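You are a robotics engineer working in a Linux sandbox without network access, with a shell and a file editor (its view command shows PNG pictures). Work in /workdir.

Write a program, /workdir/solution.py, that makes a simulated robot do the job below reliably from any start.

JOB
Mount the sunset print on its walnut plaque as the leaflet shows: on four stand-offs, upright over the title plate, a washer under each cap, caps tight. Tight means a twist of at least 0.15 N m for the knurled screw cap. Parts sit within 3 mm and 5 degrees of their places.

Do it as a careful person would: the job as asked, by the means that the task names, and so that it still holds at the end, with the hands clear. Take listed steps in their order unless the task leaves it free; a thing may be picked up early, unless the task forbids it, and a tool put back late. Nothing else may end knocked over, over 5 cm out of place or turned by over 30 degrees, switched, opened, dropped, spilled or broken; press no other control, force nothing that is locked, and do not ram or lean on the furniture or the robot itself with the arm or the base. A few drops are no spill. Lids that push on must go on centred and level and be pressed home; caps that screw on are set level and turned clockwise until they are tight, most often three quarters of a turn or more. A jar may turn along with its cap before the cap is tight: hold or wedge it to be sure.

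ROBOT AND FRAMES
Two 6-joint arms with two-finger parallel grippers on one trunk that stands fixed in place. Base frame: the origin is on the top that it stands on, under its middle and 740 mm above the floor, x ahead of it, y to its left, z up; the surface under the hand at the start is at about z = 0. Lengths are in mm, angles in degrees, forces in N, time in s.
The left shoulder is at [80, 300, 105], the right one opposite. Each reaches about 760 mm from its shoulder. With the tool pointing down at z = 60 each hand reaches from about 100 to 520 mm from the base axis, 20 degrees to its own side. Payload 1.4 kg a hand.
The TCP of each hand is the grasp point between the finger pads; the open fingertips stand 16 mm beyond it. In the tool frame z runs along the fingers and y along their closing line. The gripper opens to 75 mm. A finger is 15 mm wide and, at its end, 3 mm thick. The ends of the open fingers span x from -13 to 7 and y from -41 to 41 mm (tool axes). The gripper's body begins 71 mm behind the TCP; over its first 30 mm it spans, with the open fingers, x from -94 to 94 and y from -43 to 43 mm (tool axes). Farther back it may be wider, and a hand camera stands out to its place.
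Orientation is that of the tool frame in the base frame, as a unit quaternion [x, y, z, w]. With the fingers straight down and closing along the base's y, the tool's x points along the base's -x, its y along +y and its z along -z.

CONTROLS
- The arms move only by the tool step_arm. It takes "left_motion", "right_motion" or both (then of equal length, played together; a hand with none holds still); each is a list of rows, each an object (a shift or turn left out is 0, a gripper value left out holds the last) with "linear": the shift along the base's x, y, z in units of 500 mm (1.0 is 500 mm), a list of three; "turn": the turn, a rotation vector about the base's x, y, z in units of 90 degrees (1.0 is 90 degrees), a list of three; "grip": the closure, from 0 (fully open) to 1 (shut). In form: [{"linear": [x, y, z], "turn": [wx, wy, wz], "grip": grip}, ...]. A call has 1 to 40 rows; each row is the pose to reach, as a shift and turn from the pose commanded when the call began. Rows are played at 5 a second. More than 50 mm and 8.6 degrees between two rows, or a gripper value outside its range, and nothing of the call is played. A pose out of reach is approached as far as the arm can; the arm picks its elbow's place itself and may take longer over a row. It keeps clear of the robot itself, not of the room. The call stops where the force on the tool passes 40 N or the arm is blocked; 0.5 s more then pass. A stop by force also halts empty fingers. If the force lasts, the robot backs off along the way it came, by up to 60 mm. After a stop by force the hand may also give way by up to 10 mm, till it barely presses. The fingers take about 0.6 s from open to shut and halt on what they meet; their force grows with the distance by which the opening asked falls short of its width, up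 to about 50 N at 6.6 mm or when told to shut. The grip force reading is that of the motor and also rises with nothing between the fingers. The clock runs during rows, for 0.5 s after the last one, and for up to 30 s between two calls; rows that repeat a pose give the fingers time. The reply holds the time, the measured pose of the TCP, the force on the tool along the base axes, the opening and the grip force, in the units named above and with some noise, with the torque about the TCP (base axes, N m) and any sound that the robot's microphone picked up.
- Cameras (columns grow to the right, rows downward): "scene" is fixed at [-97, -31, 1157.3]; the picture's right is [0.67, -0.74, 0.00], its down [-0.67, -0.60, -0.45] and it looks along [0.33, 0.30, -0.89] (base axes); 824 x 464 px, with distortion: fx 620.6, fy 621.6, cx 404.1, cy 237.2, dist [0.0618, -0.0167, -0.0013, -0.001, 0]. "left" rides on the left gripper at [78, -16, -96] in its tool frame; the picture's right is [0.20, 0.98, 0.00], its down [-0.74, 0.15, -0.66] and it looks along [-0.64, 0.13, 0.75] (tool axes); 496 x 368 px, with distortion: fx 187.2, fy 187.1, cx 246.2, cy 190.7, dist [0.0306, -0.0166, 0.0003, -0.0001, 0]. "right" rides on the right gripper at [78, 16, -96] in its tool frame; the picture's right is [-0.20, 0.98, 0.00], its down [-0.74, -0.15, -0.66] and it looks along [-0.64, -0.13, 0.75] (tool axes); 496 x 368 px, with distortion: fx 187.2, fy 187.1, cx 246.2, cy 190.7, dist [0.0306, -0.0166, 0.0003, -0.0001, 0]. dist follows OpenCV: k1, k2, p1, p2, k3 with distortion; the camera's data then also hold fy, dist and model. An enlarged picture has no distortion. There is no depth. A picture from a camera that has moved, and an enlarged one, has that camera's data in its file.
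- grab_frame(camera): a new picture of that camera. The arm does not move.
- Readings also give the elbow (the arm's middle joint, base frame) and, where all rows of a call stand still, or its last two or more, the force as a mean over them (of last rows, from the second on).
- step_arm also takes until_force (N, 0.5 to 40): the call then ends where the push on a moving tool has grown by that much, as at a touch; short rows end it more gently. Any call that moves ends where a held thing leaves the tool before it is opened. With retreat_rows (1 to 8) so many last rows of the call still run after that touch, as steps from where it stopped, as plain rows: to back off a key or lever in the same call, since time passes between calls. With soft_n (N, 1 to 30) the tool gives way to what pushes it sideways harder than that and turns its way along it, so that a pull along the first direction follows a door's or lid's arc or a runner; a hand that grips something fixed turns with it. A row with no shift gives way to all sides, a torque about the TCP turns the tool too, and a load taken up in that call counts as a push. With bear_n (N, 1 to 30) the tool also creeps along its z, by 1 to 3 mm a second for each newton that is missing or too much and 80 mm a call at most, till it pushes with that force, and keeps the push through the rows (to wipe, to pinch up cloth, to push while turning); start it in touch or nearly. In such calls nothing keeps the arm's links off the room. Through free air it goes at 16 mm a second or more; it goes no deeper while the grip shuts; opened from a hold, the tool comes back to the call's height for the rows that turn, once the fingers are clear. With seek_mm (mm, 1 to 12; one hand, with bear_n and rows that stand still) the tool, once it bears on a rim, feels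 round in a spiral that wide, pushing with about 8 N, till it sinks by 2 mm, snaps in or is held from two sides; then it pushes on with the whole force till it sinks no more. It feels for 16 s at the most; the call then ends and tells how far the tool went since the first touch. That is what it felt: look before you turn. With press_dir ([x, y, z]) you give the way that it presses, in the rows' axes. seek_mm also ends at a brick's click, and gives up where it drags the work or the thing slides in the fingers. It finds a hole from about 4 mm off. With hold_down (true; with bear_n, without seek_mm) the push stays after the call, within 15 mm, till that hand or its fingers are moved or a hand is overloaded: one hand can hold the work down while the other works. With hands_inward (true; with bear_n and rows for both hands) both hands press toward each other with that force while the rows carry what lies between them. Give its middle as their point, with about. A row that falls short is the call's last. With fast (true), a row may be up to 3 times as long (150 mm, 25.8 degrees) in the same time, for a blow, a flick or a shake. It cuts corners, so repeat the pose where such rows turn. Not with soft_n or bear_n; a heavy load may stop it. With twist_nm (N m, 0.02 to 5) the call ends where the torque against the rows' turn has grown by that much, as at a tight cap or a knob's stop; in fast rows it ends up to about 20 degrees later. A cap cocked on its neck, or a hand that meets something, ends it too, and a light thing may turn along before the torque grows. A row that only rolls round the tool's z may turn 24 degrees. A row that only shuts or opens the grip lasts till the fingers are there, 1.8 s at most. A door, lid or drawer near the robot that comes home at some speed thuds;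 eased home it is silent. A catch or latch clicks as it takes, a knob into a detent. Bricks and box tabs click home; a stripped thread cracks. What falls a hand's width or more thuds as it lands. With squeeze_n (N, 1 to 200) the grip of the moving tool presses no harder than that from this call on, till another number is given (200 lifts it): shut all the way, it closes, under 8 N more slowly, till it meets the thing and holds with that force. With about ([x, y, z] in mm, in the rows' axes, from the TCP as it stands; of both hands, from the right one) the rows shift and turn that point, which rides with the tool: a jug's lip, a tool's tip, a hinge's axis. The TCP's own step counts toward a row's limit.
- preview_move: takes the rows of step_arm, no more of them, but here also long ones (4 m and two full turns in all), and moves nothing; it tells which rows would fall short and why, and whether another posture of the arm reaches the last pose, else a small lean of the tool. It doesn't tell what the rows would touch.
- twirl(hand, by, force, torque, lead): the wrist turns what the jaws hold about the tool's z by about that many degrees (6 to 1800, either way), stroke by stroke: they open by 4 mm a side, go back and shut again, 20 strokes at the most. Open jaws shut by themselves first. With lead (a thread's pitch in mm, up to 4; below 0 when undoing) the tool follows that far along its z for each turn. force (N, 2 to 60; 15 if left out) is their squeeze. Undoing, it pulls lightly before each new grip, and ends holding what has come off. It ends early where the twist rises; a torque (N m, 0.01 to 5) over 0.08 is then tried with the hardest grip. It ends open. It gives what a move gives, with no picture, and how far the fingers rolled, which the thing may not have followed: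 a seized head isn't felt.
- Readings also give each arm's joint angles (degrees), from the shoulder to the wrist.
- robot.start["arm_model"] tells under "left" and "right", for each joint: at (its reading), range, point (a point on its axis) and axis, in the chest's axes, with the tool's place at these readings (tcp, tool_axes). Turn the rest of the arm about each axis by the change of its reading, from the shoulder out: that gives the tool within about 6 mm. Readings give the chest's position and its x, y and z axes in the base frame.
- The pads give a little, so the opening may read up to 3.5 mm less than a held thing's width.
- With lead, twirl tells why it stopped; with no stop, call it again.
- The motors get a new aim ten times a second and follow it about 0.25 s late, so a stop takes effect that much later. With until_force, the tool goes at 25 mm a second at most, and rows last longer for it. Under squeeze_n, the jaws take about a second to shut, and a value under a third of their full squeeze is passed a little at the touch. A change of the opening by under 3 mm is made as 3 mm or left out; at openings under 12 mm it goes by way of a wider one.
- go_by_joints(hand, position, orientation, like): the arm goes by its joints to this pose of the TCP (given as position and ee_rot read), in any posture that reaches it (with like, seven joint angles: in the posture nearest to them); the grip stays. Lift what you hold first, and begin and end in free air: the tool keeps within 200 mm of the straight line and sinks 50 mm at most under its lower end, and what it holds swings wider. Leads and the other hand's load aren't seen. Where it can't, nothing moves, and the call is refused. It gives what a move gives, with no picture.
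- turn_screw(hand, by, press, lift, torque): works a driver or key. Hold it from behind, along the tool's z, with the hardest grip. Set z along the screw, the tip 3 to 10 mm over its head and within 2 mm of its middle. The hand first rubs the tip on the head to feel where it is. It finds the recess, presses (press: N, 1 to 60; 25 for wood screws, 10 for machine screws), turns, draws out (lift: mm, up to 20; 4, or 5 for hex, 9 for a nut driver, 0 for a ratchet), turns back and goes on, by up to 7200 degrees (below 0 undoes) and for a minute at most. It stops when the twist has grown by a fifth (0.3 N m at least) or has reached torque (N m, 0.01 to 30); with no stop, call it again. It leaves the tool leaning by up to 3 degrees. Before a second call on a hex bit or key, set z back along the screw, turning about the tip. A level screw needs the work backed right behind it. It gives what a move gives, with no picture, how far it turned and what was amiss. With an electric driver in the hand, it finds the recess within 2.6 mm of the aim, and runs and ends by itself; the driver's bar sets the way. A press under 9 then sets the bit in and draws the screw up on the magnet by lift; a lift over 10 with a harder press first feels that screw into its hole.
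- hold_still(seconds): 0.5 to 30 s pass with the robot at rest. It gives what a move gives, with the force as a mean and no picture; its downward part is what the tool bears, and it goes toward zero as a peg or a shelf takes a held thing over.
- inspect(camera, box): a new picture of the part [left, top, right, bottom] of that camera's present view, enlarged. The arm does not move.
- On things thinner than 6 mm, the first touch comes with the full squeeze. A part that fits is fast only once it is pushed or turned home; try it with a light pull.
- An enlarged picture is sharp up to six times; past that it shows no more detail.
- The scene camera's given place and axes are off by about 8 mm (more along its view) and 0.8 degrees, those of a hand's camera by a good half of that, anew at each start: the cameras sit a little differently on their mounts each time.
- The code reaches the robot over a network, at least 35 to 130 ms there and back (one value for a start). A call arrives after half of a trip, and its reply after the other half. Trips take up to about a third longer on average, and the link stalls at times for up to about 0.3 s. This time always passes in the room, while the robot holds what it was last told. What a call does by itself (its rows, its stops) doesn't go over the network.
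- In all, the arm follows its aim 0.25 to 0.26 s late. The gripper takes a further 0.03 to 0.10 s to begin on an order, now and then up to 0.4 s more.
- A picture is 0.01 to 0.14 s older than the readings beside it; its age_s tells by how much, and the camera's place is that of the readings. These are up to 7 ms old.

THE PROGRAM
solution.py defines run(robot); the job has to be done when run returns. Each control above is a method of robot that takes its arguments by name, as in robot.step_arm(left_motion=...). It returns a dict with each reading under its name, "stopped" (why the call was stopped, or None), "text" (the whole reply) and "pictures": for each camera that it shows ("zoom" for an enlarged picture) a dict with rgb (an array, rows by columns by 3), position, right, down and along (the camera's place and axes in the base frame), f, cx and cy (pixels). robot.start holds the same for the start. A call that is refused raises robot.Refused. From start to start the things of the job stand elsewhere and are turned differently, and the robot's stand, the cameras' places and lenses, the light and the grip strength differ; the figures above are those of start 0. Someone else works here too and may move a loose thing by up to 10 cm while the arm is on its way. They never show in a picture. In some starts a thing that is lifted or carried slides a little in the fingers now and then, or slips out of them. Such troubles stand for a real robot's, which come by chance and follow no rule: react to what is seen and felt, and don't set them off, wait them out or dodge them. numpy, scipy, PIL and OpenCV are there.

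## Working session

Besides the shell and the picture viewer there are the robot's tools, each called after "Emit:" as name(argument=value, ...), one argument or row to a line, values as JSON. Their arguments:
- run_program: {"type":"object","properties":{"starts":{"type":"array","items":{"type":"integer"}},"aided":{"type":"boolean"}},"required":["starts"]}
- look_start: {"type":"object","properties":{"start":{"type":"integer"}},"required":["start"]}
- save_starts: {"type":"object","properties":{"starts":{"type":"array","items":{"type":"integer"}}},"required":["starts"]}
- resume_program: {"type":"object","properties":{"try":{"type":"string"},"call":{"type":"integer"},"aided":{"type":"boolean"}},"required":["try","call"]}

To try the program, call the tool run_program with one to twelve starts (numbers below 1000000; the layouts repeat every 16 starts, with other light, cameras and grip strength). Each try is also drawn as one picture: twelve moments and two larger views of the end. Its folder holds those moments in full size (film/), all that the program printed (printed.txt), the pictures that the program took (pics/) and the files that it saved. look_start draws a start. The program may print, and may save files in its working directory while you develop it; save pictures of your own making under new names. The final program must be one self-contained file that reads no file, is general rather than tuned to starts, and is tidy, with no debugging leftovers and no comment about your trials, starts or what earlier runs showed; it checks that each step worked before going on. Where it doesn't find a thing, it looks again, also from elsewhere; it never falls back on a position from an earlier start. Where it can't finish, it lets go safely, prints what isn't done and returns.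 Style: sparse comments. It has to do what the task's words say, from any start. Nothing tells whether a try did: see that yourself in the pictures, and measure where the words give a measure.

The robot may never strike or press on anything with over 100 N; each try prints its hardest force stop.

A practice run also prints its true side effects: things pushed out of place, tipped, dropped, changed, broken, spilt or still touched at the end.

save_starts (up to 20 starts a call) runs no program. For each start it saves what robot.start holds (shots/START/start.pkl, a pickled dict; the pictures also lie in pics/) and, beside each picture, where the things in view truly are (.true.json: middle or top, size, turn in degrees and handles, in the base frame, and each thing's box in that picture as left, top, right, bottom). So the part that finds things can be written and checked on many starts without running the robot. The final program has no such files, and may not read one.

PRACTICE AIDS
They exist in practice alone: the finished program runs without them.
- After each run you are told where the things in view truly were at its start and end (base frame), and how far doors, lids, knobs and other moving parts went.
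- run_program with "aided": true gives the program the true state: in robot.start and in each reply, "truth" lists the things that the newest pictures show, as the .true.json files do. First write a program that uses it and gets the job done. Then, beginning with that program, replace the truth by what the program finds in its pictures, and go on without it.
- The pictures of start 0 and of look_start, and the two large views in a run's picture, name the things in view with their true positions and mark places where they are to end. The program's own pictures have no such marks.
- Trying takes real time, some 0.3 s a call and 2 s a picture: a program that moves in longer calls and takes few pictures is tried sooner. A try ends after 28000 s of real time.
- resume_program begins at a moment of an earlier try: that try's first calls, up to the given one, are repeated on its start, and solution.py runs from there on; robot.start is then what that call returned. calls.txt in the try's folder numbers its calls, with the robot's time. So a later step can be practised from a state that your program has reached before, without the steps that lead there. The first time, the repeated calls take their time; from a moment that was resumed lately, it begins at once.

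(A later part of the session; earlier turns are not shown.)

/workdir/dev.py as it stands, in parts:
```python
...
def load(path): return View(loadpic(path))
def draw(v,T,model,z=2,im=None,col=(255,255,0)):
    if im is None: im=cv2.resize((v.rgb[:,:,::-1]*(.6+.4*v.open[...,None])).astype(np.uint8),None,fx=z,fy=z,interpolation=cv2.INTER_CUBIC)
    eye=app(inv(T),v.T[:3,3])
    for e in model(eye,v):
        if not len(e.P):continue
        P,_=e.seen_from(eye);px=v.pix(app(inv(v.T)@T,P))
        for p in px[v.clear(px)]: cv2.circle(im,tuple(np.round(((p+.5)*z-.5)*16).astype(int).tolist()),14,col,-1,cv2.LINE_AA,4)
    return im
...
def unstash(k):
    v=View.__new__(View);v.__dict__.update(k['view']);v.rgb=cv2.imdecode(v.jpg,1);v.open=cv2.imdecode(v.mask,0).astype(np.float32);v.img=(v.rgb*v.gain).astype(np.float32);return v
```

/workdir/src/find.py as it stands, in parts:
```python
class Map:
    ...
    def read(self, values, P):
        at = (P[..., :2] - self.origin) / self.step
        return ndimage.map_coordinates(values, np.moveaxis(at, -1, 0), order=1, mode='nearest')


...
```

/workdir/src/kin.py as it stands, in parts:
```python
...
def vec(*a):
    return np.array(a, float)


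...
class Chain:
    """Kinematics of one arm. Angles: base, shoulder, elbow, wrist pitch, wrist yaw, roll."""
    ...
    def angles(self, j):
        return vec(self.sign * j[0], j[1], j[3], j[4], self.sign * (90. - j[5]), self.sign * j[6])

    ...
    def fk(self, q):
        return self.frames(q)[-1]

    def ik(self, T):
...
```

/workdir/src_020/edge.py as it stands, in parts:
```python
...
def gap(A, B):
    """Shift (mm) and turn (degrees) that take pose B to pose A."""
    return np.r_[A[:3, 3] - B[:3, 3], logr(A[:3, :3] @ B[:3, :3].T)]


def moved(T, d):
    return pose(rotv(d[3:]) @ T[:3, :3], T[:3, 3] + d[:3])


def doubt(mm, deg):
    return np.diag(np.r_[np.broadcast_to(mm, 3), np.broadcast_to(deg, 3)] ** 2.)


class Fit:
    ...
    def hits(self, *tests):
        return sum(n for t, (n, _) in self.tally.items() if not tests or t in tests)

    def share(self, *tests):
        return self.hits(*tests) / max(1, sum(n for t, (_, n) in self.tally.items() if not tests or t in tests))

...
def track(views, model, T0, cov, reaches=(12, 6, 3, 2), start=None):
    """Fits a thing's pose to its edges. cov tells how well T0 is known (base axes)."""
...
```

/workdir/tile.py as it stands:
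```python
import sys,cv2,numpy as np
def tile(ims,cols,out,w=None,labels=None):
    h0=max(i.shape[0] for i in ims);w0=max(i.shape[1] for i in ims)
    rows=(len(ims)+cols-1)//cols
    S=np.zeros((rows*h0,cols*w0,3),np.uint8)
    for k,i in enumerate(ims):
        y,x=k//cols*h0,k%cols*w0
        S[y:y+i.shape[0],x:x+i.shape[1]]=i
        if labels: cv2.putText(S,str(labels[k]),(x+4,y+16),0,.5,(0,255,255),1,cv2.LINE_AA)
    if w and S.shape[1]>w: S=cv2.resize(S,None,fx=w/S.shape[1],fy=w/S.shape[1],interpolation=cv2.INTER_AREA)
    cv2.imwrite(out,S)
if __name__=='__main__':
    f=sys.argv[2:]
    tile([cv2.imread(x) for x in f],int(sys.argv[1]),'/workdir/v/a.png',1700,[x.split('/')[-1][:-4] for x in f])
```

View /workdir/v/a.png

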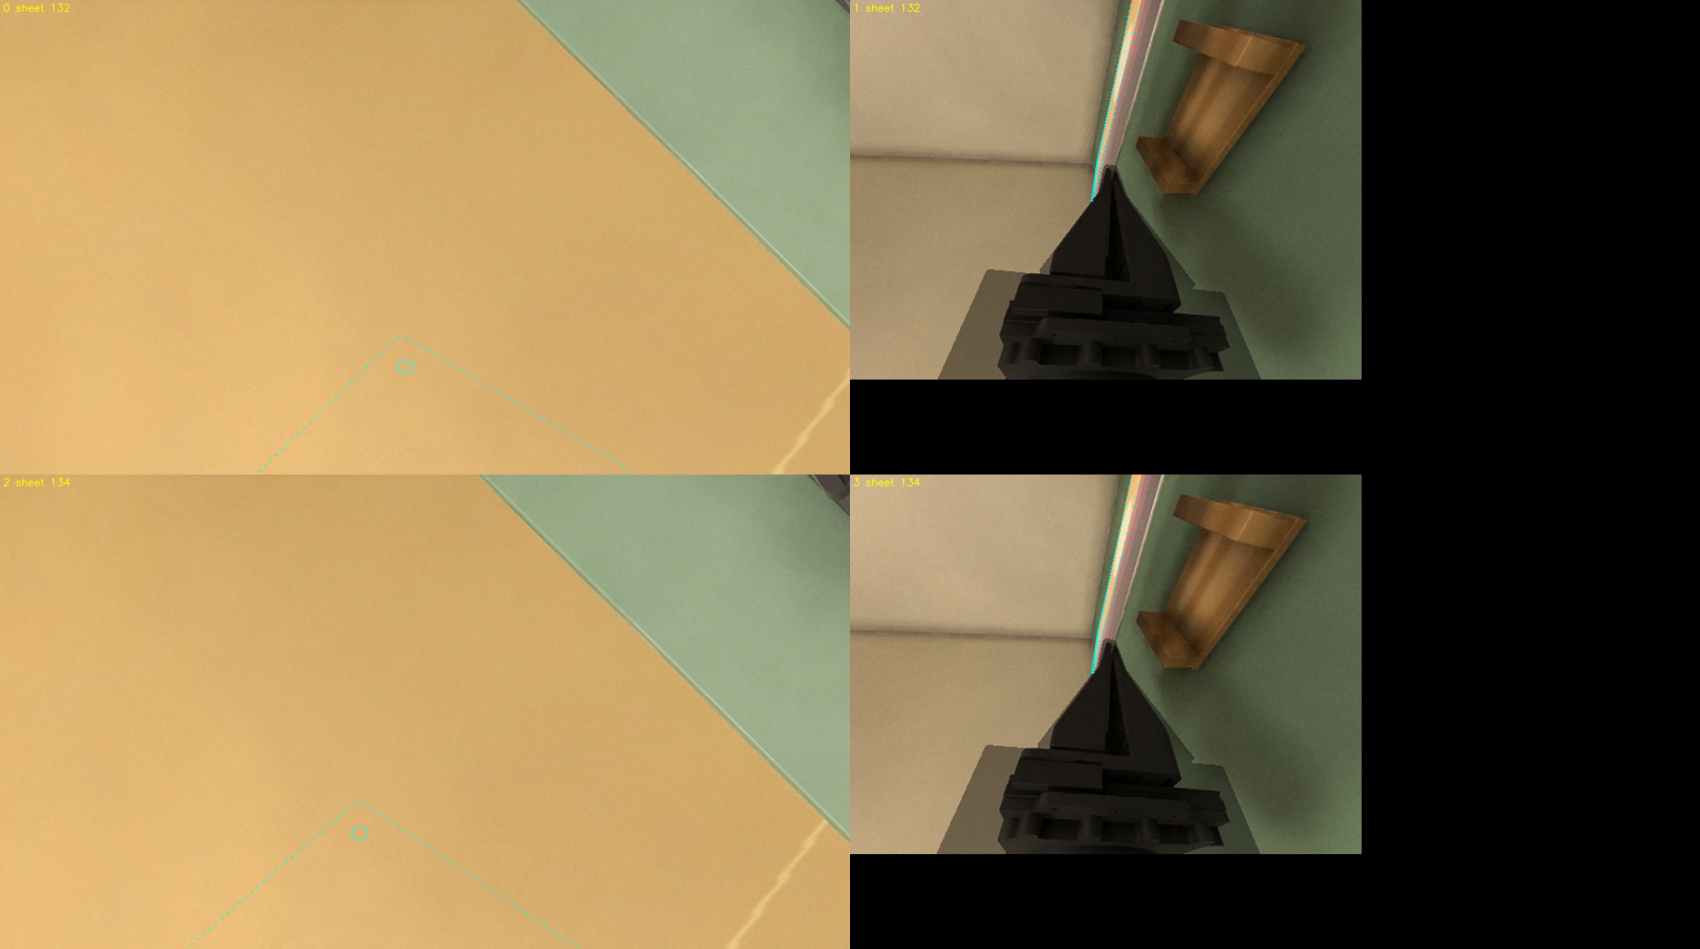

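```bash
cd /workdir && cat > t2.py <<'EOF'
exec(open('dev.py').read())
def keep(run): return pickle.load(open(f'/workdir/runs/{run}/keep.pkl','rb'))[0]
ims=[]
K=[k for k in keep('020_start0') if k['tag']=='sheet']
print(len(K))
for i in (0,2,4,10):
    k=K[i];v=unstash(k);print(v.rgb.shape)
    im=draw(v,k['P'],print_model,4)
    f=track([v],print_model,k['P'],doubt((3.,3.,2.),(1.,1.,2.)),(5,3,2));print(f.share(),f.hits(),gap(f.T,k['P']),f.tally)
    ims.append(im[0:900,750:1400])
tile(ims,4,'/workdir/v/a.png',1900,['']*4)
EOF
python3 t2.py
```

```text
20
(368, 496, 3)
0.8428571428571429 59 [-0.92  1.68  1.03  1.42  0.02  0.01] {<function print_edge at 0x7f0f4896cf40>: array([59, 70])}
(368, 496, 3)
0.6901408450704225 49 [ 0.15 -0.3  -0.06  0.12  0.08 -0.28] {<function print_edge at 0x7f0f4896cf40>: array([49, 71])}
(368, 496, 3)
0.45714285714285713 32 [-0.7   0.89  0.18  0.16 -0.04  0.76] {<function print_edge at 0x7f0f4896cf40>: array([32, 70])}
(368, 496, 3)
0.8055555555555556 58 [ 0.16 -0.06 -0.07  0.3   0.13 -0.17] {<function print_edge at 0x7f0f4896cf40>: array([58, 72])}
```

View /workdir/v/a.png

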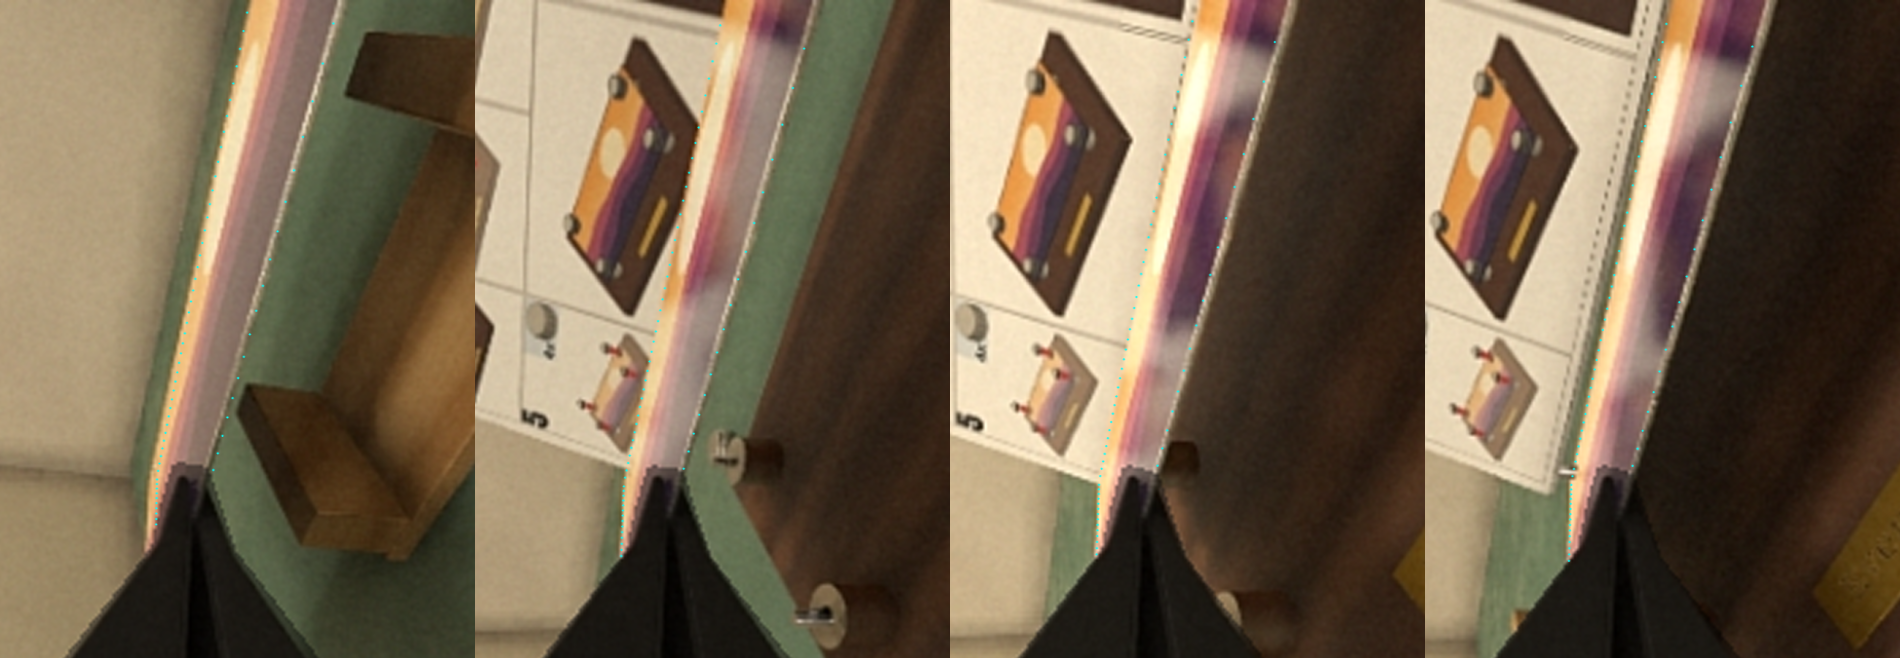

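```bash
cd /workdir && for s in 7; do echo "#### $s"; sed -n '5,/== Mounting/p' runs/022_start$s/printed.txt | grep -v '    held\|    plaque (' | cut -c1-170 | head -120; done
```

```text
#### 7
  parts [('b', 104, 152, 0.9), ('b', 460, 16, 2.3), ('c', 503, -102, 1.5), ('b', 311, -148, 2.3), ('c', 356, -178, 1.4), ('b', 356, -265, 2.6), ('c', 408, -7, 1.5), ('w',
== Hardware call 23 cpu 7 real 1.0
pick barrel left [459.52  15.53   9.5 ] 0.8 of 4
  seen barrel 0.92 [ 4.42 -0.85  1.05] [ 0.01 -0.    1.  ]
  shut 20.2 [-0.09 -0.33 -4.91  0.25  0.37 -0.12] [-3.   0.8  3.1]
seat 2 30 -0.1
    miss [-6.86  2.02 20.57]
    miss [ 0.55 -0.24  3.28]
  dip 6.7 [ 0.45  0.82  0.51 -0.22  0.62  0.56] [-1.1 -1.3  0.6]
  check 0.82 90 z 29.9 [-0.47  0.27  0.42  0.31  0.15 -0.03]
pick barrel left [103.91 152.41   9.5 ] 0.5 of 3
  seen barrel 0.85 [2.32 1.35 1.73] [0.   0.01 1.  ]
  shut 20.2 [-1.27  0.21  0.5   0.01  0.14  0.03] [0.7 1.7 5.4]
seat 1 45 0.2
    miss [-7.08  0.83 17.85]
    miss [ 0.33 -0.06  4.36]
  dip 7.4 [ 0.47  0.3   0.61 -0.23 -0.67 -0.38] [-0.1  0.1  0.3]
  check 0.85 93 z 29.9 [-0.28 -0.31  0.43  0.23  0.25  0.06]
pick barrel left [ 311.46 -148.04   17.5 ] 2.3 of 2
  seen barrel 0.97 [2.62 1.16 0.68] [0.01 0.   1.  ]
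  shut 20.2 [-0.47 -0.39  0.96 -0.07 -0.09  0.13] [ 2.6 -5.5  0.2]
seat 0 270 -12.4
    miss [-2.4  -1.26 21.31]
    miss [-0.19 -0.14  2.72]
  dip 6.2 [ 0.21  1.26  0.42 -0.25 -0.53  0.34] [ 0.1 -0.5  1.8]
  check 0.94 102 z 29.2 [-0.58  0.31 -0.34 -0.37  0.29 -0.  ]
pick barrel right [ 355.79 -265.1     9.5 ] 5.2 of 1
  seen barrel 0.95 [2.   0.54 0.16] [-0. -0.  1.]
  shut 19.1 [ 0.87 -0.5  -0.54 -0.1  -0.31  0.08] [-0.7 -0.2  3.5]
seat 3 75 32.7
    miss [ 0.12 -4.15  6.76]
    miss [-0.31 -0.03  3.59]
  dip -0.3 [ 0.38  2.18  0.37 -0.67  0.57  0.6 ] [-3.9 -6.5  1.5]
  dip -0.1 [ 0.37  2.37  0.41 -0.66  0.56  0.6 ] [-2.4 -4.3  3.8]
    miss [-0.3  -0.9   4.55]
    miss [ 0.96 -1.21  3.2 ]
    miss [-0.51  0.05  4.8 ]
  dip -0.8 [-0.05  2.3  -0.4   0.56 -0.12 -0.62] [-0.7 -1.6  3.6]
  dip -0.6 [-0.07  2.59 -0.42  0.55 -0.1  -0.61] [-2.8 -5.9  1.3]
    miss [-1.24  2.39  5.07]
    miss [0.1  0.65 4.6 ]
  dip -1.1 [-0.12  1.95 -0.38  0.21  0.51 -0.75] [-5.  -6.5 -0.6]
  dip -1.1 [-0.16  2.5  -0.26  0.21  0.53 -0.75] [-1.  -0.9  4.2]
    miss [-0.28 -0.66  4.94]
  dip -4.2 [-0.08  2.39 -1.95  0.73 -0.46  0.73] [-2.  -3.2  0.3]
  dip -0.7 [-0.02  1.88 -1.28  0.69 -0.54  0.73] [-4.5 -6.5 -1.1]
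SETBACK the barrel does not go on the stud ['step', 'seat']
seat 3 90 35.4
    miss [ 0.37  1.38 19.19]
    miss [ 1.48 -3.13  5.46]
    miss [ 0.83 -0.06  4.99]
    miss [-0.38  0.38  6.16]
  dip -1.0 [ 0.15  1.96  0.29 -0.09 -0.3  -0.67] [-3.4 -3.3  2.3]
  dip -0.6 [ 0.09  2.61  0.38 -0.11 -0.29 -0.67] [-5.4 -6.7  2.7]
    plaque None [0. 0. 0.] [ 0.13 -0.07 -0.47 -0.41 -0.1  -0.02]
SETBACK the plaque is not where it was ['step', 'seat', 'sight', 'sight']
seat 3 90 34.3
    miss [ 4.29  0.03 28.01]
    miss [ 0.15 -0.72  5.12]
    miss [1.22 0.28 4.1 ]
    miss [ 0.15 -0.    3.83]
  dip -2.1 [ 0.11  2.19 -0.74  0.15  0.73 -0.98] [-0.6 -0.1  1.3]
  dip 2.4 [ 0.09  2.42 -1.52  0.54  0.72 -0.88] [-1.5 -3.6  0. ]
    miss [0.02 0.54 5.35]
  dip 0.3 [-0.39  2.38 -1.36  0.64 -0.53 -0.78] [-6.3 -6.  -0.3]
  dip 0.5 [-0.41  2.75 -1.22  0.57 -0.51 -0.77] [-4.1 -3.6  2.8]
    miss [-1.22  0.75  3.67]
    miss [0.75 1.6  4.25]
    plaque None [0. 0. 0.] [ 0.06 -0.57  0.01 -0.45 -0.21  0.17]
SETBACK the plaque is not where it was ['step', 'seat', 'sight', 'sight']
set down [138.   44.   11.6] 0.0
pick barrel left [138.28  47.58   9.5 ] 1.5 of 1
  seen barrel 0.81 [ 0.28 -1.1   0.79] [-0.01 -0.    1.  ]
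  shut 19.1 [-0.69 -0.38 -0.38 -0.28  0.2  -0.18] [-0.3 -1.   3.3]
seat 3 60 -0.3
    miss [-0.42 -1.02 20.17]
    miss [-0.28 -0.09  2.56]
  dip 8.0 [ 0.39  0.94  0.5  -0.27  0.44 -0.55] [ 0.2 -0.1  1.2]
  check 0.90 98 z 28.1 [-0.53 -0.05 -1.4   1.03  0.44  0.19]
== Mounting call 453 cpu 21 real 17.2
```

```bash
cd /workdir && for s in 2 13 3 4; do echo "#### $s"; sed -n '5,/== Mounting/p' runs/022_start$s/printed.txt | grep -v '    held\|    plaque (\|    miss\|^ \[' | cut -c1-150 | head -48; done; grep -h parts runs/022_start{1,10}/printed.txt
```

```text
#### 2
  parts [('c', 145, 37, 1.0), ('b', 445, 137, 1.3), ('b', 464, -34, 1.6), ('c', 534, -162, 1.1), ('c', 311, -178, 2.3), ('w', 264, -286, 0.2), ('w', 2
== Hardware call 23 cpu 7 real 1.1
pick barrel left [444.94 136.74   9.5 ] 0.7 of 4
  seen barrel 0.89 [ 3.67  2.06 -0.13] [-0.  0.  1.]
  shut 19.1 [ 1.55 -0.08  0.11 -0.34 -0.46 -0.08] [-4.9  1.2 -0.3]
seat 0 255 0.3
  dip 7.5 [ 0.13  0.9   0.21 -0.09 -0.45  0.83] [-0.8  0.3  0.2]
  check 0.86 95 z 29.5 [-0.44  0.32  0.04 -0.26 -0.28  0.3 ]
pick barrel right [ 499.37 -322.18    9.5 ] 0.7 of 3
  seen barrel 0.85 [ 1.81 -0.97  1.4 ] [0. 0. 1.]
  shut 20.0 [-0.78 -0.1  -0.6  -0.09 -0.03 -0.22] [-1.7  0.   3.3]
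seat 1 120 0.1
  dip 6.4 [-0.3   1.3   0.13 -0.38  0.53 -0.6 ] [-0.6 -0.7  1. ]
  check 0.91 100 z 29.6 [-1.15 -0.51  0.05  0.32  0.13 -0.21]
pick barrel right [463.55 -33.75   9.5 ] 0.8 of 2
  seen barrel 0.94 [ 3.15 -0.64  1.41] [-0. -0.  1.]
  seen barrel 0.93 [-0.25 -0.05 -0.02] [-0.  0.  1.]
  seen barrel 0.93 [-0.26  0.06 -0.28] [-0. -0.  1.]
  shut 19.6 [ 0.93  0.94  3.2   0.41 -0.48 -0.31] [ 0.4 -0.6  0.4]
seat 2 105 12.5
  dip 8.3 [ 0.19  0.89  0.59 -0.45 -0.65 -0.53] [-0.5 -0.4  1.4]
  check 0.85 90 z 28.4 [ 0.8  -0.3  -1.05  0.34  0.46 -0.19]
pick barrel right [ 308.99 -305.82    9.5 ] 5.7 of 1
  seen barrel 0.87 [-0.56  0.01  1.17] [0.01 0.   1.  ]
  shut 19.6 [ 0.74  0.61 -0.81  0.05 -0.2  -0.09] [ 0.7 -2.1  4.3]
seat 3 45 33.1
  dip 8.8 [-0.11  0.83  1.16 -0.04 -0.47  0.22] [-1.6 -2.5  1.2]
  ! 176 step_arm None ["right hand out of reach, approached as far as the arm can: row 1 (row 1: the arm can't take that pose from this posture; short
SETBACK a pose is out of reach ['step', 'let_go', 'grip', 'play']
search 1
  ! 179 step_arm None ["right hand out of reach, approached as far as the arm can: row 3 (row 3: the arm can't take that pose from this posture; short
SETBACK a pose is out of reach ['step', 'pick', 'search', 'park', 'travel', 'follow', 'play']
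search 2
SETBACK no barrel can be seen and reached ['step', 'pick']
pick barrel left [372.23 175.91  29.5 ] 1.0 of 1
  seen barrel 0.83 [0.25 0.56 1.17] [ 0.   -0.01  1.  ]
  shut 19.8 [ 0.07  0.45  0.27 -0.12 -0.05 -0.05] [-0.5 -1.3  3.2]
seat 3 270 0.2
  dip 8.2 [-0.27  1.04 -0.14  0.01 -0.51 -0.92] [-1.8  0.8  0.1]
  check 0.84 92 z 28.6 [-0.34 -0.79 -0.93 -0.03  0.47  0.15]
== Mounting call 225 cpu 21 real 8.3
#### 13
  parts [('c', 155, 132, 1.4), ('b', 453, 91, 1.2), ('b', 454, -68, 1.6), ('b', 493, 18, 1.4), ('c', 365, -202, 1.6), ('c', 457, -135, 1.2), ('w', 267
== Hardware call 23 cpu 7 real 1.0
pick barrel left [453.12  91.37   9.5 ] 0.8 of 4
  seen barrel 0.95 [ 1.5  -1.27  0.33] [0. 0. 1.]
  shut 19.1 [ 0.01  0.05  0.45 -0.02  0.25  0.03] [-0.9  1.8  3.7]
seat 3 270 0.0
  dip 6.0 [-0.21  1.06  0.36 -0.44 -0.61 -0.74] [0.2 1.3 1.5]
  check 0.84 92 z 28.4 [-0.66  0.04 -1.07 -0.16  0.3   0.07]
pick barrel right [454.41 -67.91   9.5 ] 0.9 of 3
  seen barrel 0.90 [ 1.81  0.37 -0.  ] [ 0.   -0.01  1.  ]
  shut 19.1 [-1.12  0.01 -1.96  0.11  0.15  0.13] [-1.7 -1.   4.1]
  ! 65 step_arm stopped in row 5 (right hand): the held thing left the tool; the commanded pose is now the measured one []
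SETBACK stopped in row 5 (right hand): the held thing left the tool; the commanded pose is now the measured one ['step', 'pick', 'follow', 'play']
search 1
pick barrel right [  76.28 -119.94    9.5 ] 1.0 of 2
  seen barrel 0.81 [ 5.12  0.63 -0.36] [-0.    0.01  1.  ]
  shut 19.9 [-0.21  0.18  0.24  0.    0.1  -0.09] [1.9 0.2 4.7]
seat 1 120 -0.1
  dip 5.6 [-0.2   1.24  0.28 -0.55  0.54 -0.71] [-1.  -0.5  0.6]
  check 0.86 95 z 29.9 [ 0.49 -0.72  0.37  0.37  0.03 -0.09]
pick barrel left [493.29  18.47   9.5 ] 2.5 of 1
  seen barrel 0.89 [ 1.06 -1.3  -0.11] [ 0. -0.  1.]
  seen barrel 0.86 [-1.84  0.85 -0.37] [0. 0. 1.]
  shut 20.3 [ 0.94  2.31  0.26 -0.08  0.03  0.24] [ 4.8 -3.4  0.3]
seat 0 270 22.1
  dip 6.0 [-1.15  0.93 -0.93 -0.54 -1.22 -1.65] [-1.5  0.9 -0.5]
  check 0.85 83 z 29.6 [ 0.85  0.91  0.09 -0.34 -0.61  0.08]
search 2
SETBACK no barrel can be seen and reached ['step', 'pick']
search 3
SETBACK no barrel can be seen and reached ['step', 'pick']
search 4
SETBACK no barrel can be seen and reached ['step', 'pick']
search 5
SETBACK no barrel can be seen and reached ['step', 'pick']
search 6
SETBACK no barrel can be seen and reached ['step', 'pick']
search 7
SETBACK no barrel can be seen and reached ['step', 'pick']
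search 8
SETBACK no barrel can be seen and reached ['step', 'pick']
search 9
SETBACK no barrel can be seen and reached ['step', 'pick']
search 10
SETBACK no barrel can be seen and reached ['step', 'pick']
search 11
SETBACK no barrel can be seen and reached ['step', 'pick']
Not done: the stand-offs, the print, the washers, the caps (no barrel can be seen and reached).
#### 3
  parts [('b', 150, 416, 1.6), ('c', 164, 269, 1.8), ('c', 294, 171, 3.3), ('b', 318, 311, 2.6), ('c', 323, 228, 2.3), ('w', 253, 245, 1.6), ('w', 255
== Hardware call 23 cpu 9 real 1.1
pick barrel left [354.27 587.09   9.5 ] 0.3 of 4
  seen barrel 0.94 [-0.92 -0.04 -0.14] [-0.  0.  1.]
  shut 20.0 [-0.35 -0.94 -0.04 -0.34  0.01 -0.2 ] [ 0.2 -0.7  4.2]
seat 0 0 0.1
  dip 6.9 [-0.34  0.55  0.34 -0.49 -0.24  0.52] [-0.2  0.   0.3]
  check 0.74 81 z 29.9 [-0.06 -1.02  0.45 -0.4   0.02 -0.17]
pick barrel left [149.82 416.43   9.5 ] 0.3 of 3
  seen barrel 0.82 [-0.4  -1.52  0.82] [-0.  0.  1.]
  shut 20.0 [ 0.2  -1.24  0.05 -0.23  0.08  0.12] [-0.2  1.4  4.7]
seat 1 120 -0.2
  dip 7.4 [ 0.35  0.91  0.31 -0.45  0.74 -0.46] [ 0.1 -0.6  2.2]
  check 0.87 96 z 29.5 [-0.14 -1.05 -0.05  0.49  0.28 -0.28]
pick barrel left [318.4  310.54  17.5 ] 0.5 of 2
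  seen barrel 0.96 [-0.73 -1.    0.74] [ 0. -0.  1.]
  shut 19.1 [-0.62 -0.57 -0.82 -0.08  0.19 -0.09] [-0.5  0.6  5.2]
seat 3 0 -0.1
  dip 6.6 [-0.3   1.09 -0.89  0.62 -0.51 -0.83] [-2.4 -2.6 -0.6]
  check 0.85 93 z 30.1 [-0.69 -0.13  0.62 -0.23 -0.1  -0.16]
pick barrel left [406.23 170.39   9.5 ] 1.0 of 1
  seen barrel 0.91 [1.52 0.05 0.29] [0. 0. 1.]
  shut 20.0 [-1.27  0.01 -0.68  0.01  0.02 -0.16] [ 0.5 -0.2  4.1]
seat 2 135 0.2
  dip 8.3 [-0.08  1.13 -0.29 -0.23  0.75 -0.7 ] [-1.5 -1.8  0.4]
  check 0.92 101 z 29.7 [0.   0.04 0.23 0.09 0.26 0.03]
== Mounting call 145 cpu 15 real 5.2
#### 4
  parts [('c', 484, -101, 1.6), ('c', 421, -80, 2.1), ('b', 452, -141, 1.2), ('w', 263, -211, 2.3), ('b', 194, -181, 2.0), ('c', 338, -407, 1.9), ('b'
== Hardware call 25 cpu 7 real 1.0
pick barrel right [ 118.24 -416.64    9.5 ] 0.3 of 4
  seen barrel 0.87 [ 4.12 -3.61  2.49] [-0.01 -0.    1.  ]
  seen barrel 0.84 [-0.26  0.99 -0.77] [0.01 0.   1.  ]
  shut 19.0 [ 0.83 -0.29  0.82  0.03  0.13  0.05] [0.4 0.2 4.7]
seat 2 120 0.3
  ! 40 step_arm stopped in row 6 (right hand): the held thing left the tool; the commanded pose is now the measured one []
SETBACK stopped in row 6 (right hand): the held thing left the tool; the commanded pose is now the measured one ['step', 'seat', 'travel', 'follow', '
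search 1
pick barrel right [ 166.45 -411.26    9.5 ] 0.3 of 4
  seen barrel 0.85 [1.37 1.68 1.41] [ 0.01 -0.    1.  ]
  shut 20.0 [-0.6  -0.19 -0.18  0.09  0.11 -0.01] [-2.9  1.4  0. ]
seat 2 120 0.6
  dip 6.5 [ 0.26  0.85  0.15 -0.22  0.71 -0.39] [ 0.2 -0.9  0.2]
  check 0.89 98 z 30.0 [-0.18 -1.23  0.48  0.14  0.21 -0.17]
pick barrel right [ 452.01 -140.77    9.5 ] 0.4 of 3
  seen barrel 0.93 [ 2.87 -1.48  0.59] [ 0. -0.  1.]
  shut 19.0 [-0.94 -0.04 -0.62 -0.21  0.22  0.3 ] [-1.5  1.3  3.2]
seat 1 0 -0.2
  dip 6.9 [-0.18  0.69  0.53 -0.47 -0.73  0.57] [0.1 0.5 1.6]
  check 0.86 95 z 29.5 [-0.25  0.4  -0.04  0.26 -0.24  0.09]
pick barrel right [ 195.31 -179.12    9.5 ] 0.6 of 2
  seen barrel 0.87 [ 1.87 -1.6   1.01] [-0. -0.  1.]
  shut 19.0 [-0.04  0.28  0.19  0.05 -0.08  0.23] [-1.7 -1.2 -0.6]
seat 0 345 -0.0
  dip 4.1 [ 0.3   1.47 -1.21  0.63 -0.59  0.52] [-1.6 -3.7 -1.2]
  dip 5.6 [ 0.31  1.66 -1.21  0.64 -0.59  0.52] [-0.9 -3.9 -1.2]
  check 0.81 89 z 29.9 [-0.44  0.26  0.41 -0.16 -0.07  0.01]
pick barrel right [ 447.58 -327.05    9.5 ] 1.4 of 1
  seen barrel 0.83 [ 1.89 -0.26 -1.7 ] [0.01 0.01 1.  ]
  shut 19.0 [-0.83  0.87 -0.1   0.13  0.13 -0.2 ] [ 1.6 -0.1  4.9]
seat 3 165 0.2
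  dip 7.6 [ 0.27  1.13 -0.16 -0.33  0.53  0.39] [-1.2 -3.2 -0.2]
  check 0.90 99 z 29.5 [ 0.31  0.12 -0.02  0.13  0.71 -0.01]
== Mounting call 174 cpu 17 real 6.0
  parts [('b', 180, 163, 1.8), ('c', 455, 331, 0.9), ('w', 262, 135, 2.1), ('w', 263, 187, 2.0), ('c', 424, 185, 1.1), ('c', 438, 78, 2.0), ('b', 532, 184, 1.0), ('w', 262, 83, 1.7), ('b', 348, 98, 1.5), ('c', 367, 23, 1.4), ('w', 263, 32, 1.1), ('c', 197, -4, 1.0)] wall 976
  parts [('b', 134, 246, 1.4), ('b', 151, 407, 1.6), ('c', 209, 91, 2.0), ('c', 495, 321, 0.8), ('w', 328, 185, 1.8), ('c', 120, 109, 1.0), ('b', 395, 157, 1.3), ('c', 455, 17, 2.2), ('c', 458, 255, 1.1), ('w', 314, 135, 1.6), ('w', 283, 35, 1.2), ('w', 298, 84, 1.1)] wall 976
```

```bash
cd /workdir && grep -h '  ! 17[69]' runs/022_start2/printed.txt; python3 - <<'EOF'
import pickle,numpy as np
L=pickle.load(open('/workdir/runs/022_start2/log.pkl','rb'))
for i in (175,176,179): print(i,L[i]['out']['right_joint angles'],[l for l in L[i]['out']['text'].split('\n') if 'reach' in l])
m=L[0]['out']['arm_model']['right'];print(m['range'])
import glob,collections
for d in sorted(glob.glob('/workdir/runs/022_start*')):
    L=pickle.load(open(d+'/log.pkl','rb'))
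    e=[l['out']['left_width'] for l in L[3:12] if l['out'] and 'left_width' in l['out']]
    p=[(l['out']['left_width'],l['out']['right_width']) for l in L if l['tag']=='Mounting' and l['out'] and 'left_width' in l['out']]
    print(d[-7:],sorted(set(e)),collections.Counter(a for a,b in p if a<3).most_common(4),collections.Counter(b for a,b in p if b<3).most_common(4))
EOF
python3 show.py 022_start7 sight 6,7,8,10,14,16 3
```

```text
  ! 176 step_arm None ["right hand out of reach, approached as far as the arm can: row 1 (row 1: the arm can't take that pose from this posture; short by 0.0 mm and 3.0 degrees)"]
  ! 179 step_arm None ["right hand out of reach, approached as far as the arm can: row 3 (row 3: the arm can't take that pose from this posture; short by 32.0 mm and 1.0 degrees)"]
175 [57.3, 50.8, 0.0, 52.6, 46.7, 96.3, 11.6] []
176 [57.3, 51.0, 0.0, 52.4, 46.9, 96.4, 11.6] ["right hand out of reach, approached as far as the arm can: row 1 (row 1: the arm can't take that pose from this posture; short by 0.0 mm and 3.0 degrees)"]
179 [52.4, 58.7, 0.0, 17.2, 73.3, 96.3, 9.3] ["right hand out of reach, approached as far as the arm can: row 3 (row 3: the arm can't take that pose from this posture; short by 32.0 mm and 1.0 degrees)"]
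[[-148.0, 173.0], [-88.0, 118.0], [0.0, 0.0], [2.0, 175.0], [-88.0, 88.0], [2.0, 178.0], [-118.0, 118.0]]
_start0 [0.0] [(0.9, 87), (0.6, 15)] [(0.0, 115)]
_start1 [0.0] [] []
start10 [0.0] [] []
start13 [0.0] [] []
start14 [0.0] [(0.4, 152), (0.2, 9), (0.6, 2)] [(0.0, 185)]
_start2 [0.0] [(0.0, 12)] [(0.2, 35), (0.0, 14), (0.7, 1)]
_start3 [0.0] [(0.0, 34)] [(0.0, 45)]
_start4 [0.0] [(0.0, 112)] [(0.5, 103), (0.2, 2)]
_start6 [0.0] [(0.7, 130)] [(0.0, 136)]
_start7 [0.0] [(0.4, 320), (0.0, 28)] [(0.0, 359)]
_start8 [0.0] [(0.3, 47), (0.0, 13)] [(0.0, 70)]
_start9 [0.0] [(0.3, 87), (0.6, 32), (0.0, 14)] [(0.0, 138)]
[(0, 34), (1, 39), (2, 56), (3, 60), (4, 79), (5, 85), (6, 104), (7, 112), (8, 137), (9, 162), (10, 169), (11, 189), (12, 212), (13, 226), (14, 232), (15, 251), (16, 265), (17, 277), (18, 316), (19, 335), (20, 346), (21, 351), (22, 364), (23, 385), (24, 398), (25, 442), (26, 447)]
```

View /workdir/v/a.png

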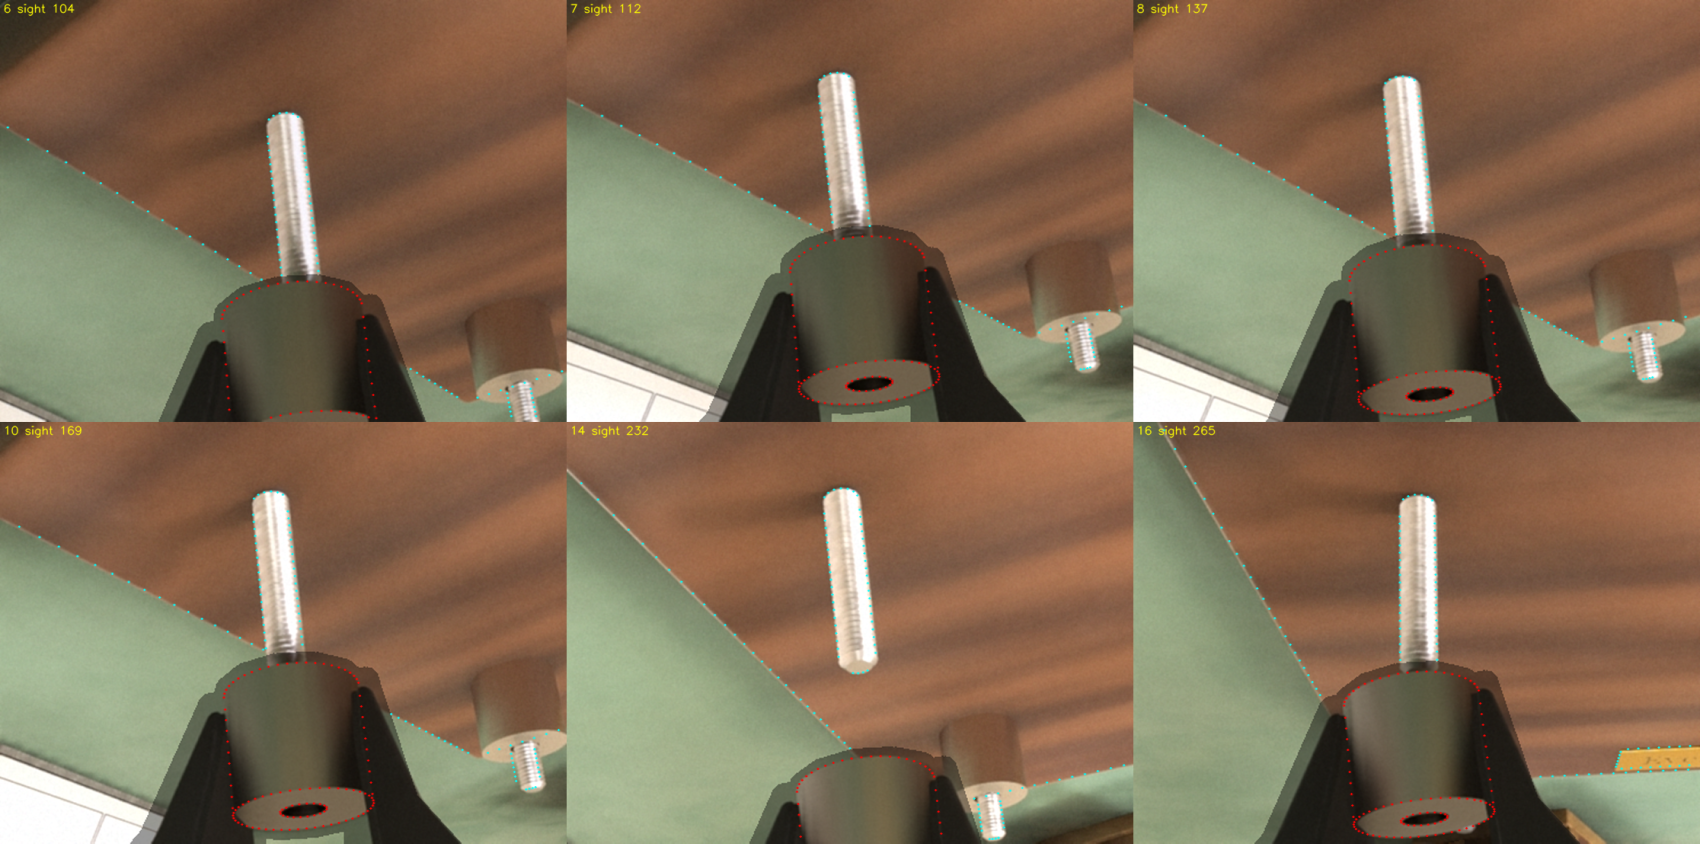

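```bash
cd /workdir && cat > t3.py <<'EOF'
exec(open('dev.py').read())
L=pickle.load(open('/workdir/runs/022_start2/log.pkl','rb'))
C=Chain('right',L[0]['out']['arm_model']['right'],L[0]['out']['chest position'][2])
cmd=C.fk(C.angles(L[0]['out']['right_joint angles']))
for i,e in enumerate(L[:182]):
    if e['name']=='step_arm' and 'right_motion' in e['args']:
        rows=[moved(cmd,np.r_[vec(*w['linear'])*500,vec(*w['turn'])*90]) for w in e['args']['right_motion']];cmd=rows[-1]
        if i>168:
            print(i,len(rows),'meas',C.angles(e['out']['right_joint angles']),e['out']['right_position'],e['out']['right_wrist_force'])
            for r in rows[:5]: print('      ',C.ik(r),r[:3,3])
        if 'out of reach' in e['out']['text']: print(e['out']['text'][:900]);cmd=C.fk(C.angles(e['out']['right_joint angles']))
EOF
python3 t3.py; grep -A12 '== Mounting' runs/022_start3/printed.txt | cut -c1-150
```

```text
169 6 meas [56.8 53.4 40.8 56.5 -7.4 15.8] [375.5, 164.5, 73.8] [-3.7, -6.6, -1.8]
       [56.67 49.65 43.45 56.33 -7.76 18.71] [372.39 159.54  94.28]
       [56.67 49.65 43.45 56.33 -7.76 18.71] [372.39 159.54  94.28]
       [56.67 49.65 43.45 56.33 -7.76 18.71] [372.39 159.54  94.28]
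       [56.67 54.22 40.73 56.35 -7.77 14.98] [377.93 163.01  66.92]
       [56.67 54.22 40.73 56.35 -7.77 14.98] [377.93 163.01  66.92]
170 7 meas [56.8 53.1 41.2 56.3 -7.4 17.6] [374.4, 165.3, 74.6] [-1.3, -1.4, 0.9]
       [56.67 50.28 40.75 56.34 -7.77 14.98] [378.66 164.13 104.06]
       [56.67 50.28 40.75 56.34 -7.77 14.98] [378.66 164.13 104.06]
       [56.67 50.28 40.75 56.34 -7.77 14.98] [378.66 164.13 104.06]
       [56.67 52.24 41.62 56.34 -7.77 16.64] [376.11 162.47  80.5 ]
       [56.67 54.19 42.5  56.34 -7.76 18.3 ] [373.02 159.96  57.18]
171 6 meas [56.8 53.4 41.7 56.3 -7.4 17.9] [373.6, 164.0, 69.5] [0.2, 0.4, 0.6]
       [56.67 54.19 42.5  56.35 -7.77 16.24] [373.99 158.71  57.15]
       [56.67 54.19 42.5  56.35 -7.77 16.24] [373.99 158.71  57.15]
       [56.67 54.19 42.5  56.35 -7.77 16.24] [373.99 158.71  57.15]
       [56.67 54.19 42.93 56.34 -7.76 18.51] [372.1  158.83  54.81]
       [56.67 54.19 42.93 56.34 -7.76 18.51] [372.1  158.83  54.81]
174 3 meas [56.8 54.3 41.9 56.3 -7.3 18.3] [372.3, 163.0, 59.4] [-1.6, -2.5, 1.2]
       [56.67 55.23 42.92 56.35 -7.76 18.51] [371.55 157.99  45.1 ]
       [56.67 55.23 42.92 56.35 -7.76 18.51] [371.55 157.99  45.1 ]
       [56.67 55.23 42.92 56.35 -7.76 18.51] [371.55 157.99  45.1 ]
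175 10 meas [57.3 50.8 52.6 46.7 -6.3 11.6] [370.1, 165.2, 43.5] [5.1, 7.2, 0.6]
       [57.28 51.4  43.63 54.31 -6.59 17.  ] [369.2  169.55  79.62]
       [57.33 50.86 45.14 52.99 -6.46 16.21] [369.08 169.96  77.82]
       [57.37 50.36 46.64 51.66 -6.35 15.4 ] [369.06 170.23  75.72]
       [57.41 49.88 48.15 50.32 -6.25 14.56] [369.14 170.36  73.33]
       [57.44 49.42 49.65 48.96 -6.15 13.68] [369.23 170.5   70.84]
176 3 meas [57.3 51.  52.4 46.9 -6.4 11.6] [370.5, 165.1, 42.5] [-0.7, -0.7, -0.5]
       [57.55 48.14 54.16 44.68 -5.77 10.79] [369.51 170.94  62.71]
       [57.55 48.14 54.16 44.68 -5.77 10.79] [369.51 170.94  62.71]
       [57.55 48.14 54.16 44.68 -5.77 10.79] [369.51 170.94  62.71]
clock: 270.5
left_position: [84.1, 548.1, 202.3]
left_ee_rot: [-0.138, 0.983, 0.109, 0.042]
left_wrist_force: [-0.4, 0.5, -0.1]
left_mean force: [-0.23, 0.35, -0.11]
left_ft_torque: [0.03, -0.01, -0.04]
left_width: 40.0
left_grip_force: 0.1
left_joint angles: [-75.5, -10.5, 0.0, 96.6, 80.5, 90.3, -59.6]
left_elbow: [53.0, 273.1, 364.9]
right_position: [370.5, 165.1, 42.5]
right_ee_rot: [-0.361, 0.895, 0.1, 0.241]
right_wrist_force: [-0.7, -0.7, -0.5]
right_mean force: [0.11, 0.03, -0.31]
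right_ft_torque: [0.0, 0.0, 0.01]
right_width: 40.2
right_grip_force: 0.1
right_joint angles: [57.3, 51.0, 0.0, 52.4, 46.9, 96.4, 11.6]
right_elbow: [182.0, -110.9, 271.0]
right hand out of reach, approached as far as the arm can: row 1 (row 1: the arm can't take that pose from this posture; short by 0.0 mm and 3.0 degrees)
right joints allow a turn about the tool's z of: [100.0, -130.0]
chest position: 
177 3 meas [57.3 51.  52.4 46.9 -6.4 11.6] [370.5, 165.1, 42.6] [-0.6, -0.7, -0.7]
       [57.3 51.  52.4 46.9 -6.4 11.6] [370.19 165.14  42.79]
       [57.3 51.  52.4 46.9 -6.4 11.6] [370.19 165.14  42.79]
       [57.3 51.  52.4 46.9 -6.4 11.6] [370.19 165.14  42.79]
178 6 meas [57.3 57.6 27.3 65.1 -6.4 11.6] [373.3, 169.8, 99.1] [-3.5, -5.9, -1.5]
       [57.3  52.67 48.49 50.28 -6.4  11.6 ] [370.17 165.06  45.  ]
       [57.3  53.   45.49 52.96 -6.4  11.6 ] [370.21 165.12  55.55]
       [57.3  53.5  42.49 55.46 -6.4  11.6 ] [370.27 165.21  64.61]
       [57.3  53.69 41.37 56.4  -6.4  11.6 ] [370.22 165.14  67.99]
       [57.3  53.75 40.99 56.71 -6.4  11.6 ] [370.2  165.1   69.11]
179 38 meas [52.4 58.7 17.2 73.3 -6.3  9.3] [407.2, 132.4, 131.6] [-0.5, -1.3, 0.2]
       [54.64 52.93 38.04 60.07 -6.07 10.  ] [389.34 146.84  89.  ]
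       [51.98 52.1  35.08 63.43 -5.74  8.39] [406.8  126.95 108.63]
       [49.32 51.28 32.13 66.79 -5.41  6.79] [422.44 105.6  127.94]
       [46.43 49.82 33.68 67.11 -5.27  5.22] [438.92  81.96 132.15]
       [43.54 48.37 35.23 67.43 -5.12  3.65] [453.88  57.62 136.28]
clock: 274.8
left_position: [84.1, 548.1, 202.3]
left_ee_rot: [-0.138, 0.983, 0.109, 0.042]
left_wrist_force: [-0.1, 0.5, 0.0]
left_ft_torque: [0.04, -0.09, -0.01]
left_width: 40.0
left_grip_force: 0.0
left_joint angles: [-75.5, -10.5, 0.0, 96.6, 80.5, 90.3, -59.6]
left_elbow: [53.0, 273.1, 364.9]
right_position: [407.2, 132.4, 131.6]
right_ee_rot: [-0.34, 0.901, 0.09, 0.255]
right_wrist_force: [-0.5, -1.3, 0.2]
right_ft_torque: [0.02, -0.04, -0.05]
right_width: 40.2
right_grip_force: 0.1
right_joint angles: [52.4, 58.7, 0.0, 17.2, 73.3, 96.3, 9.3]
right_elbow: [209.8, -105.1, 242.3]
right hand out of reach, approached as far as the arm can: row 3 (row 3: the arm can't take that pose from this posture; short by 32.0 mm and 1.0 degrees)
right joints allow a turn about the tool's z of: [110.0, -130.0]
chest position: [0.0, -0.1, 105.1]
chest axes: [[1.0, 0.0, 0.0], [0.0, 1.0, 0.0], [0.0, 0
180 36 meas [-74.7  -9.5  98.3  79.9  -0.9 -60.5] [85.5, -547.6, 191.0] [1.5, -2.8, 3.4]
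       [48.52 54.45 20.17 74.34 -5.51  6.7 ] [426.79  98.44 153.2 ]
       [45.64 52.92 22.   74.48 -5.37  5.14] [443.05  75.1  157.08]
       [42.77 51.4  23.82 74.63 -5.22  3.57] [457.81  51.06 160.88]
       [39.89 49.87 25.65 74.77 -5.08  2.01] [471.04  26.41 164.56]
       [37.02 48.34 27.47 74.92 -4.94  0.44] [482.71   1.25 168.15]
== Mounting call 145 cpu 15 real 5.2
print plan ('l', 1, -55, 45, 1.0) 315.0 1.4 6.0 inf 14.5
  print seen [None, (np.float64(0.84), 108)] [0.19 0.13 0.   0.   0.   0.  ]
  shut 0.0 tilt 30.0 [-0.73 -0.86  0.02 -0.15 -0.09  0.18] [ 0.  -1.1 -2.1]
      sheet 0.0 0.00 0 [0. 0. 0. 0. 0. 0.]
      sheet 0.0 0.00 0 [-0.42 -1.01 -1.69 -1.01  0.6   0.16]
      sheet 0.0 0.00 0 [0. 0. 0. 0. 0. 0.]
      sheet 7.0 0.00 0 [0. 0. 0. 0. 0. 0.]
      sheet -7.0 0.00 0 [0. 0. 0. 0. 0. 0.]
      sheet 15.0 0.00 0 [0. 0. 0. 0. 0. 0.]
      sheet -15.0 0.00 0 [0. 0. 0. 0. 0. 0.]
      sheet 0.0 0.05 5 [ -8.17  -7.08 -17.07 -15.19   2.61   3.8 ]
      sheet 7.0 0.33 34 [-20.86   8.39  -5.12 -21.95  -1.85  -5.07]
```

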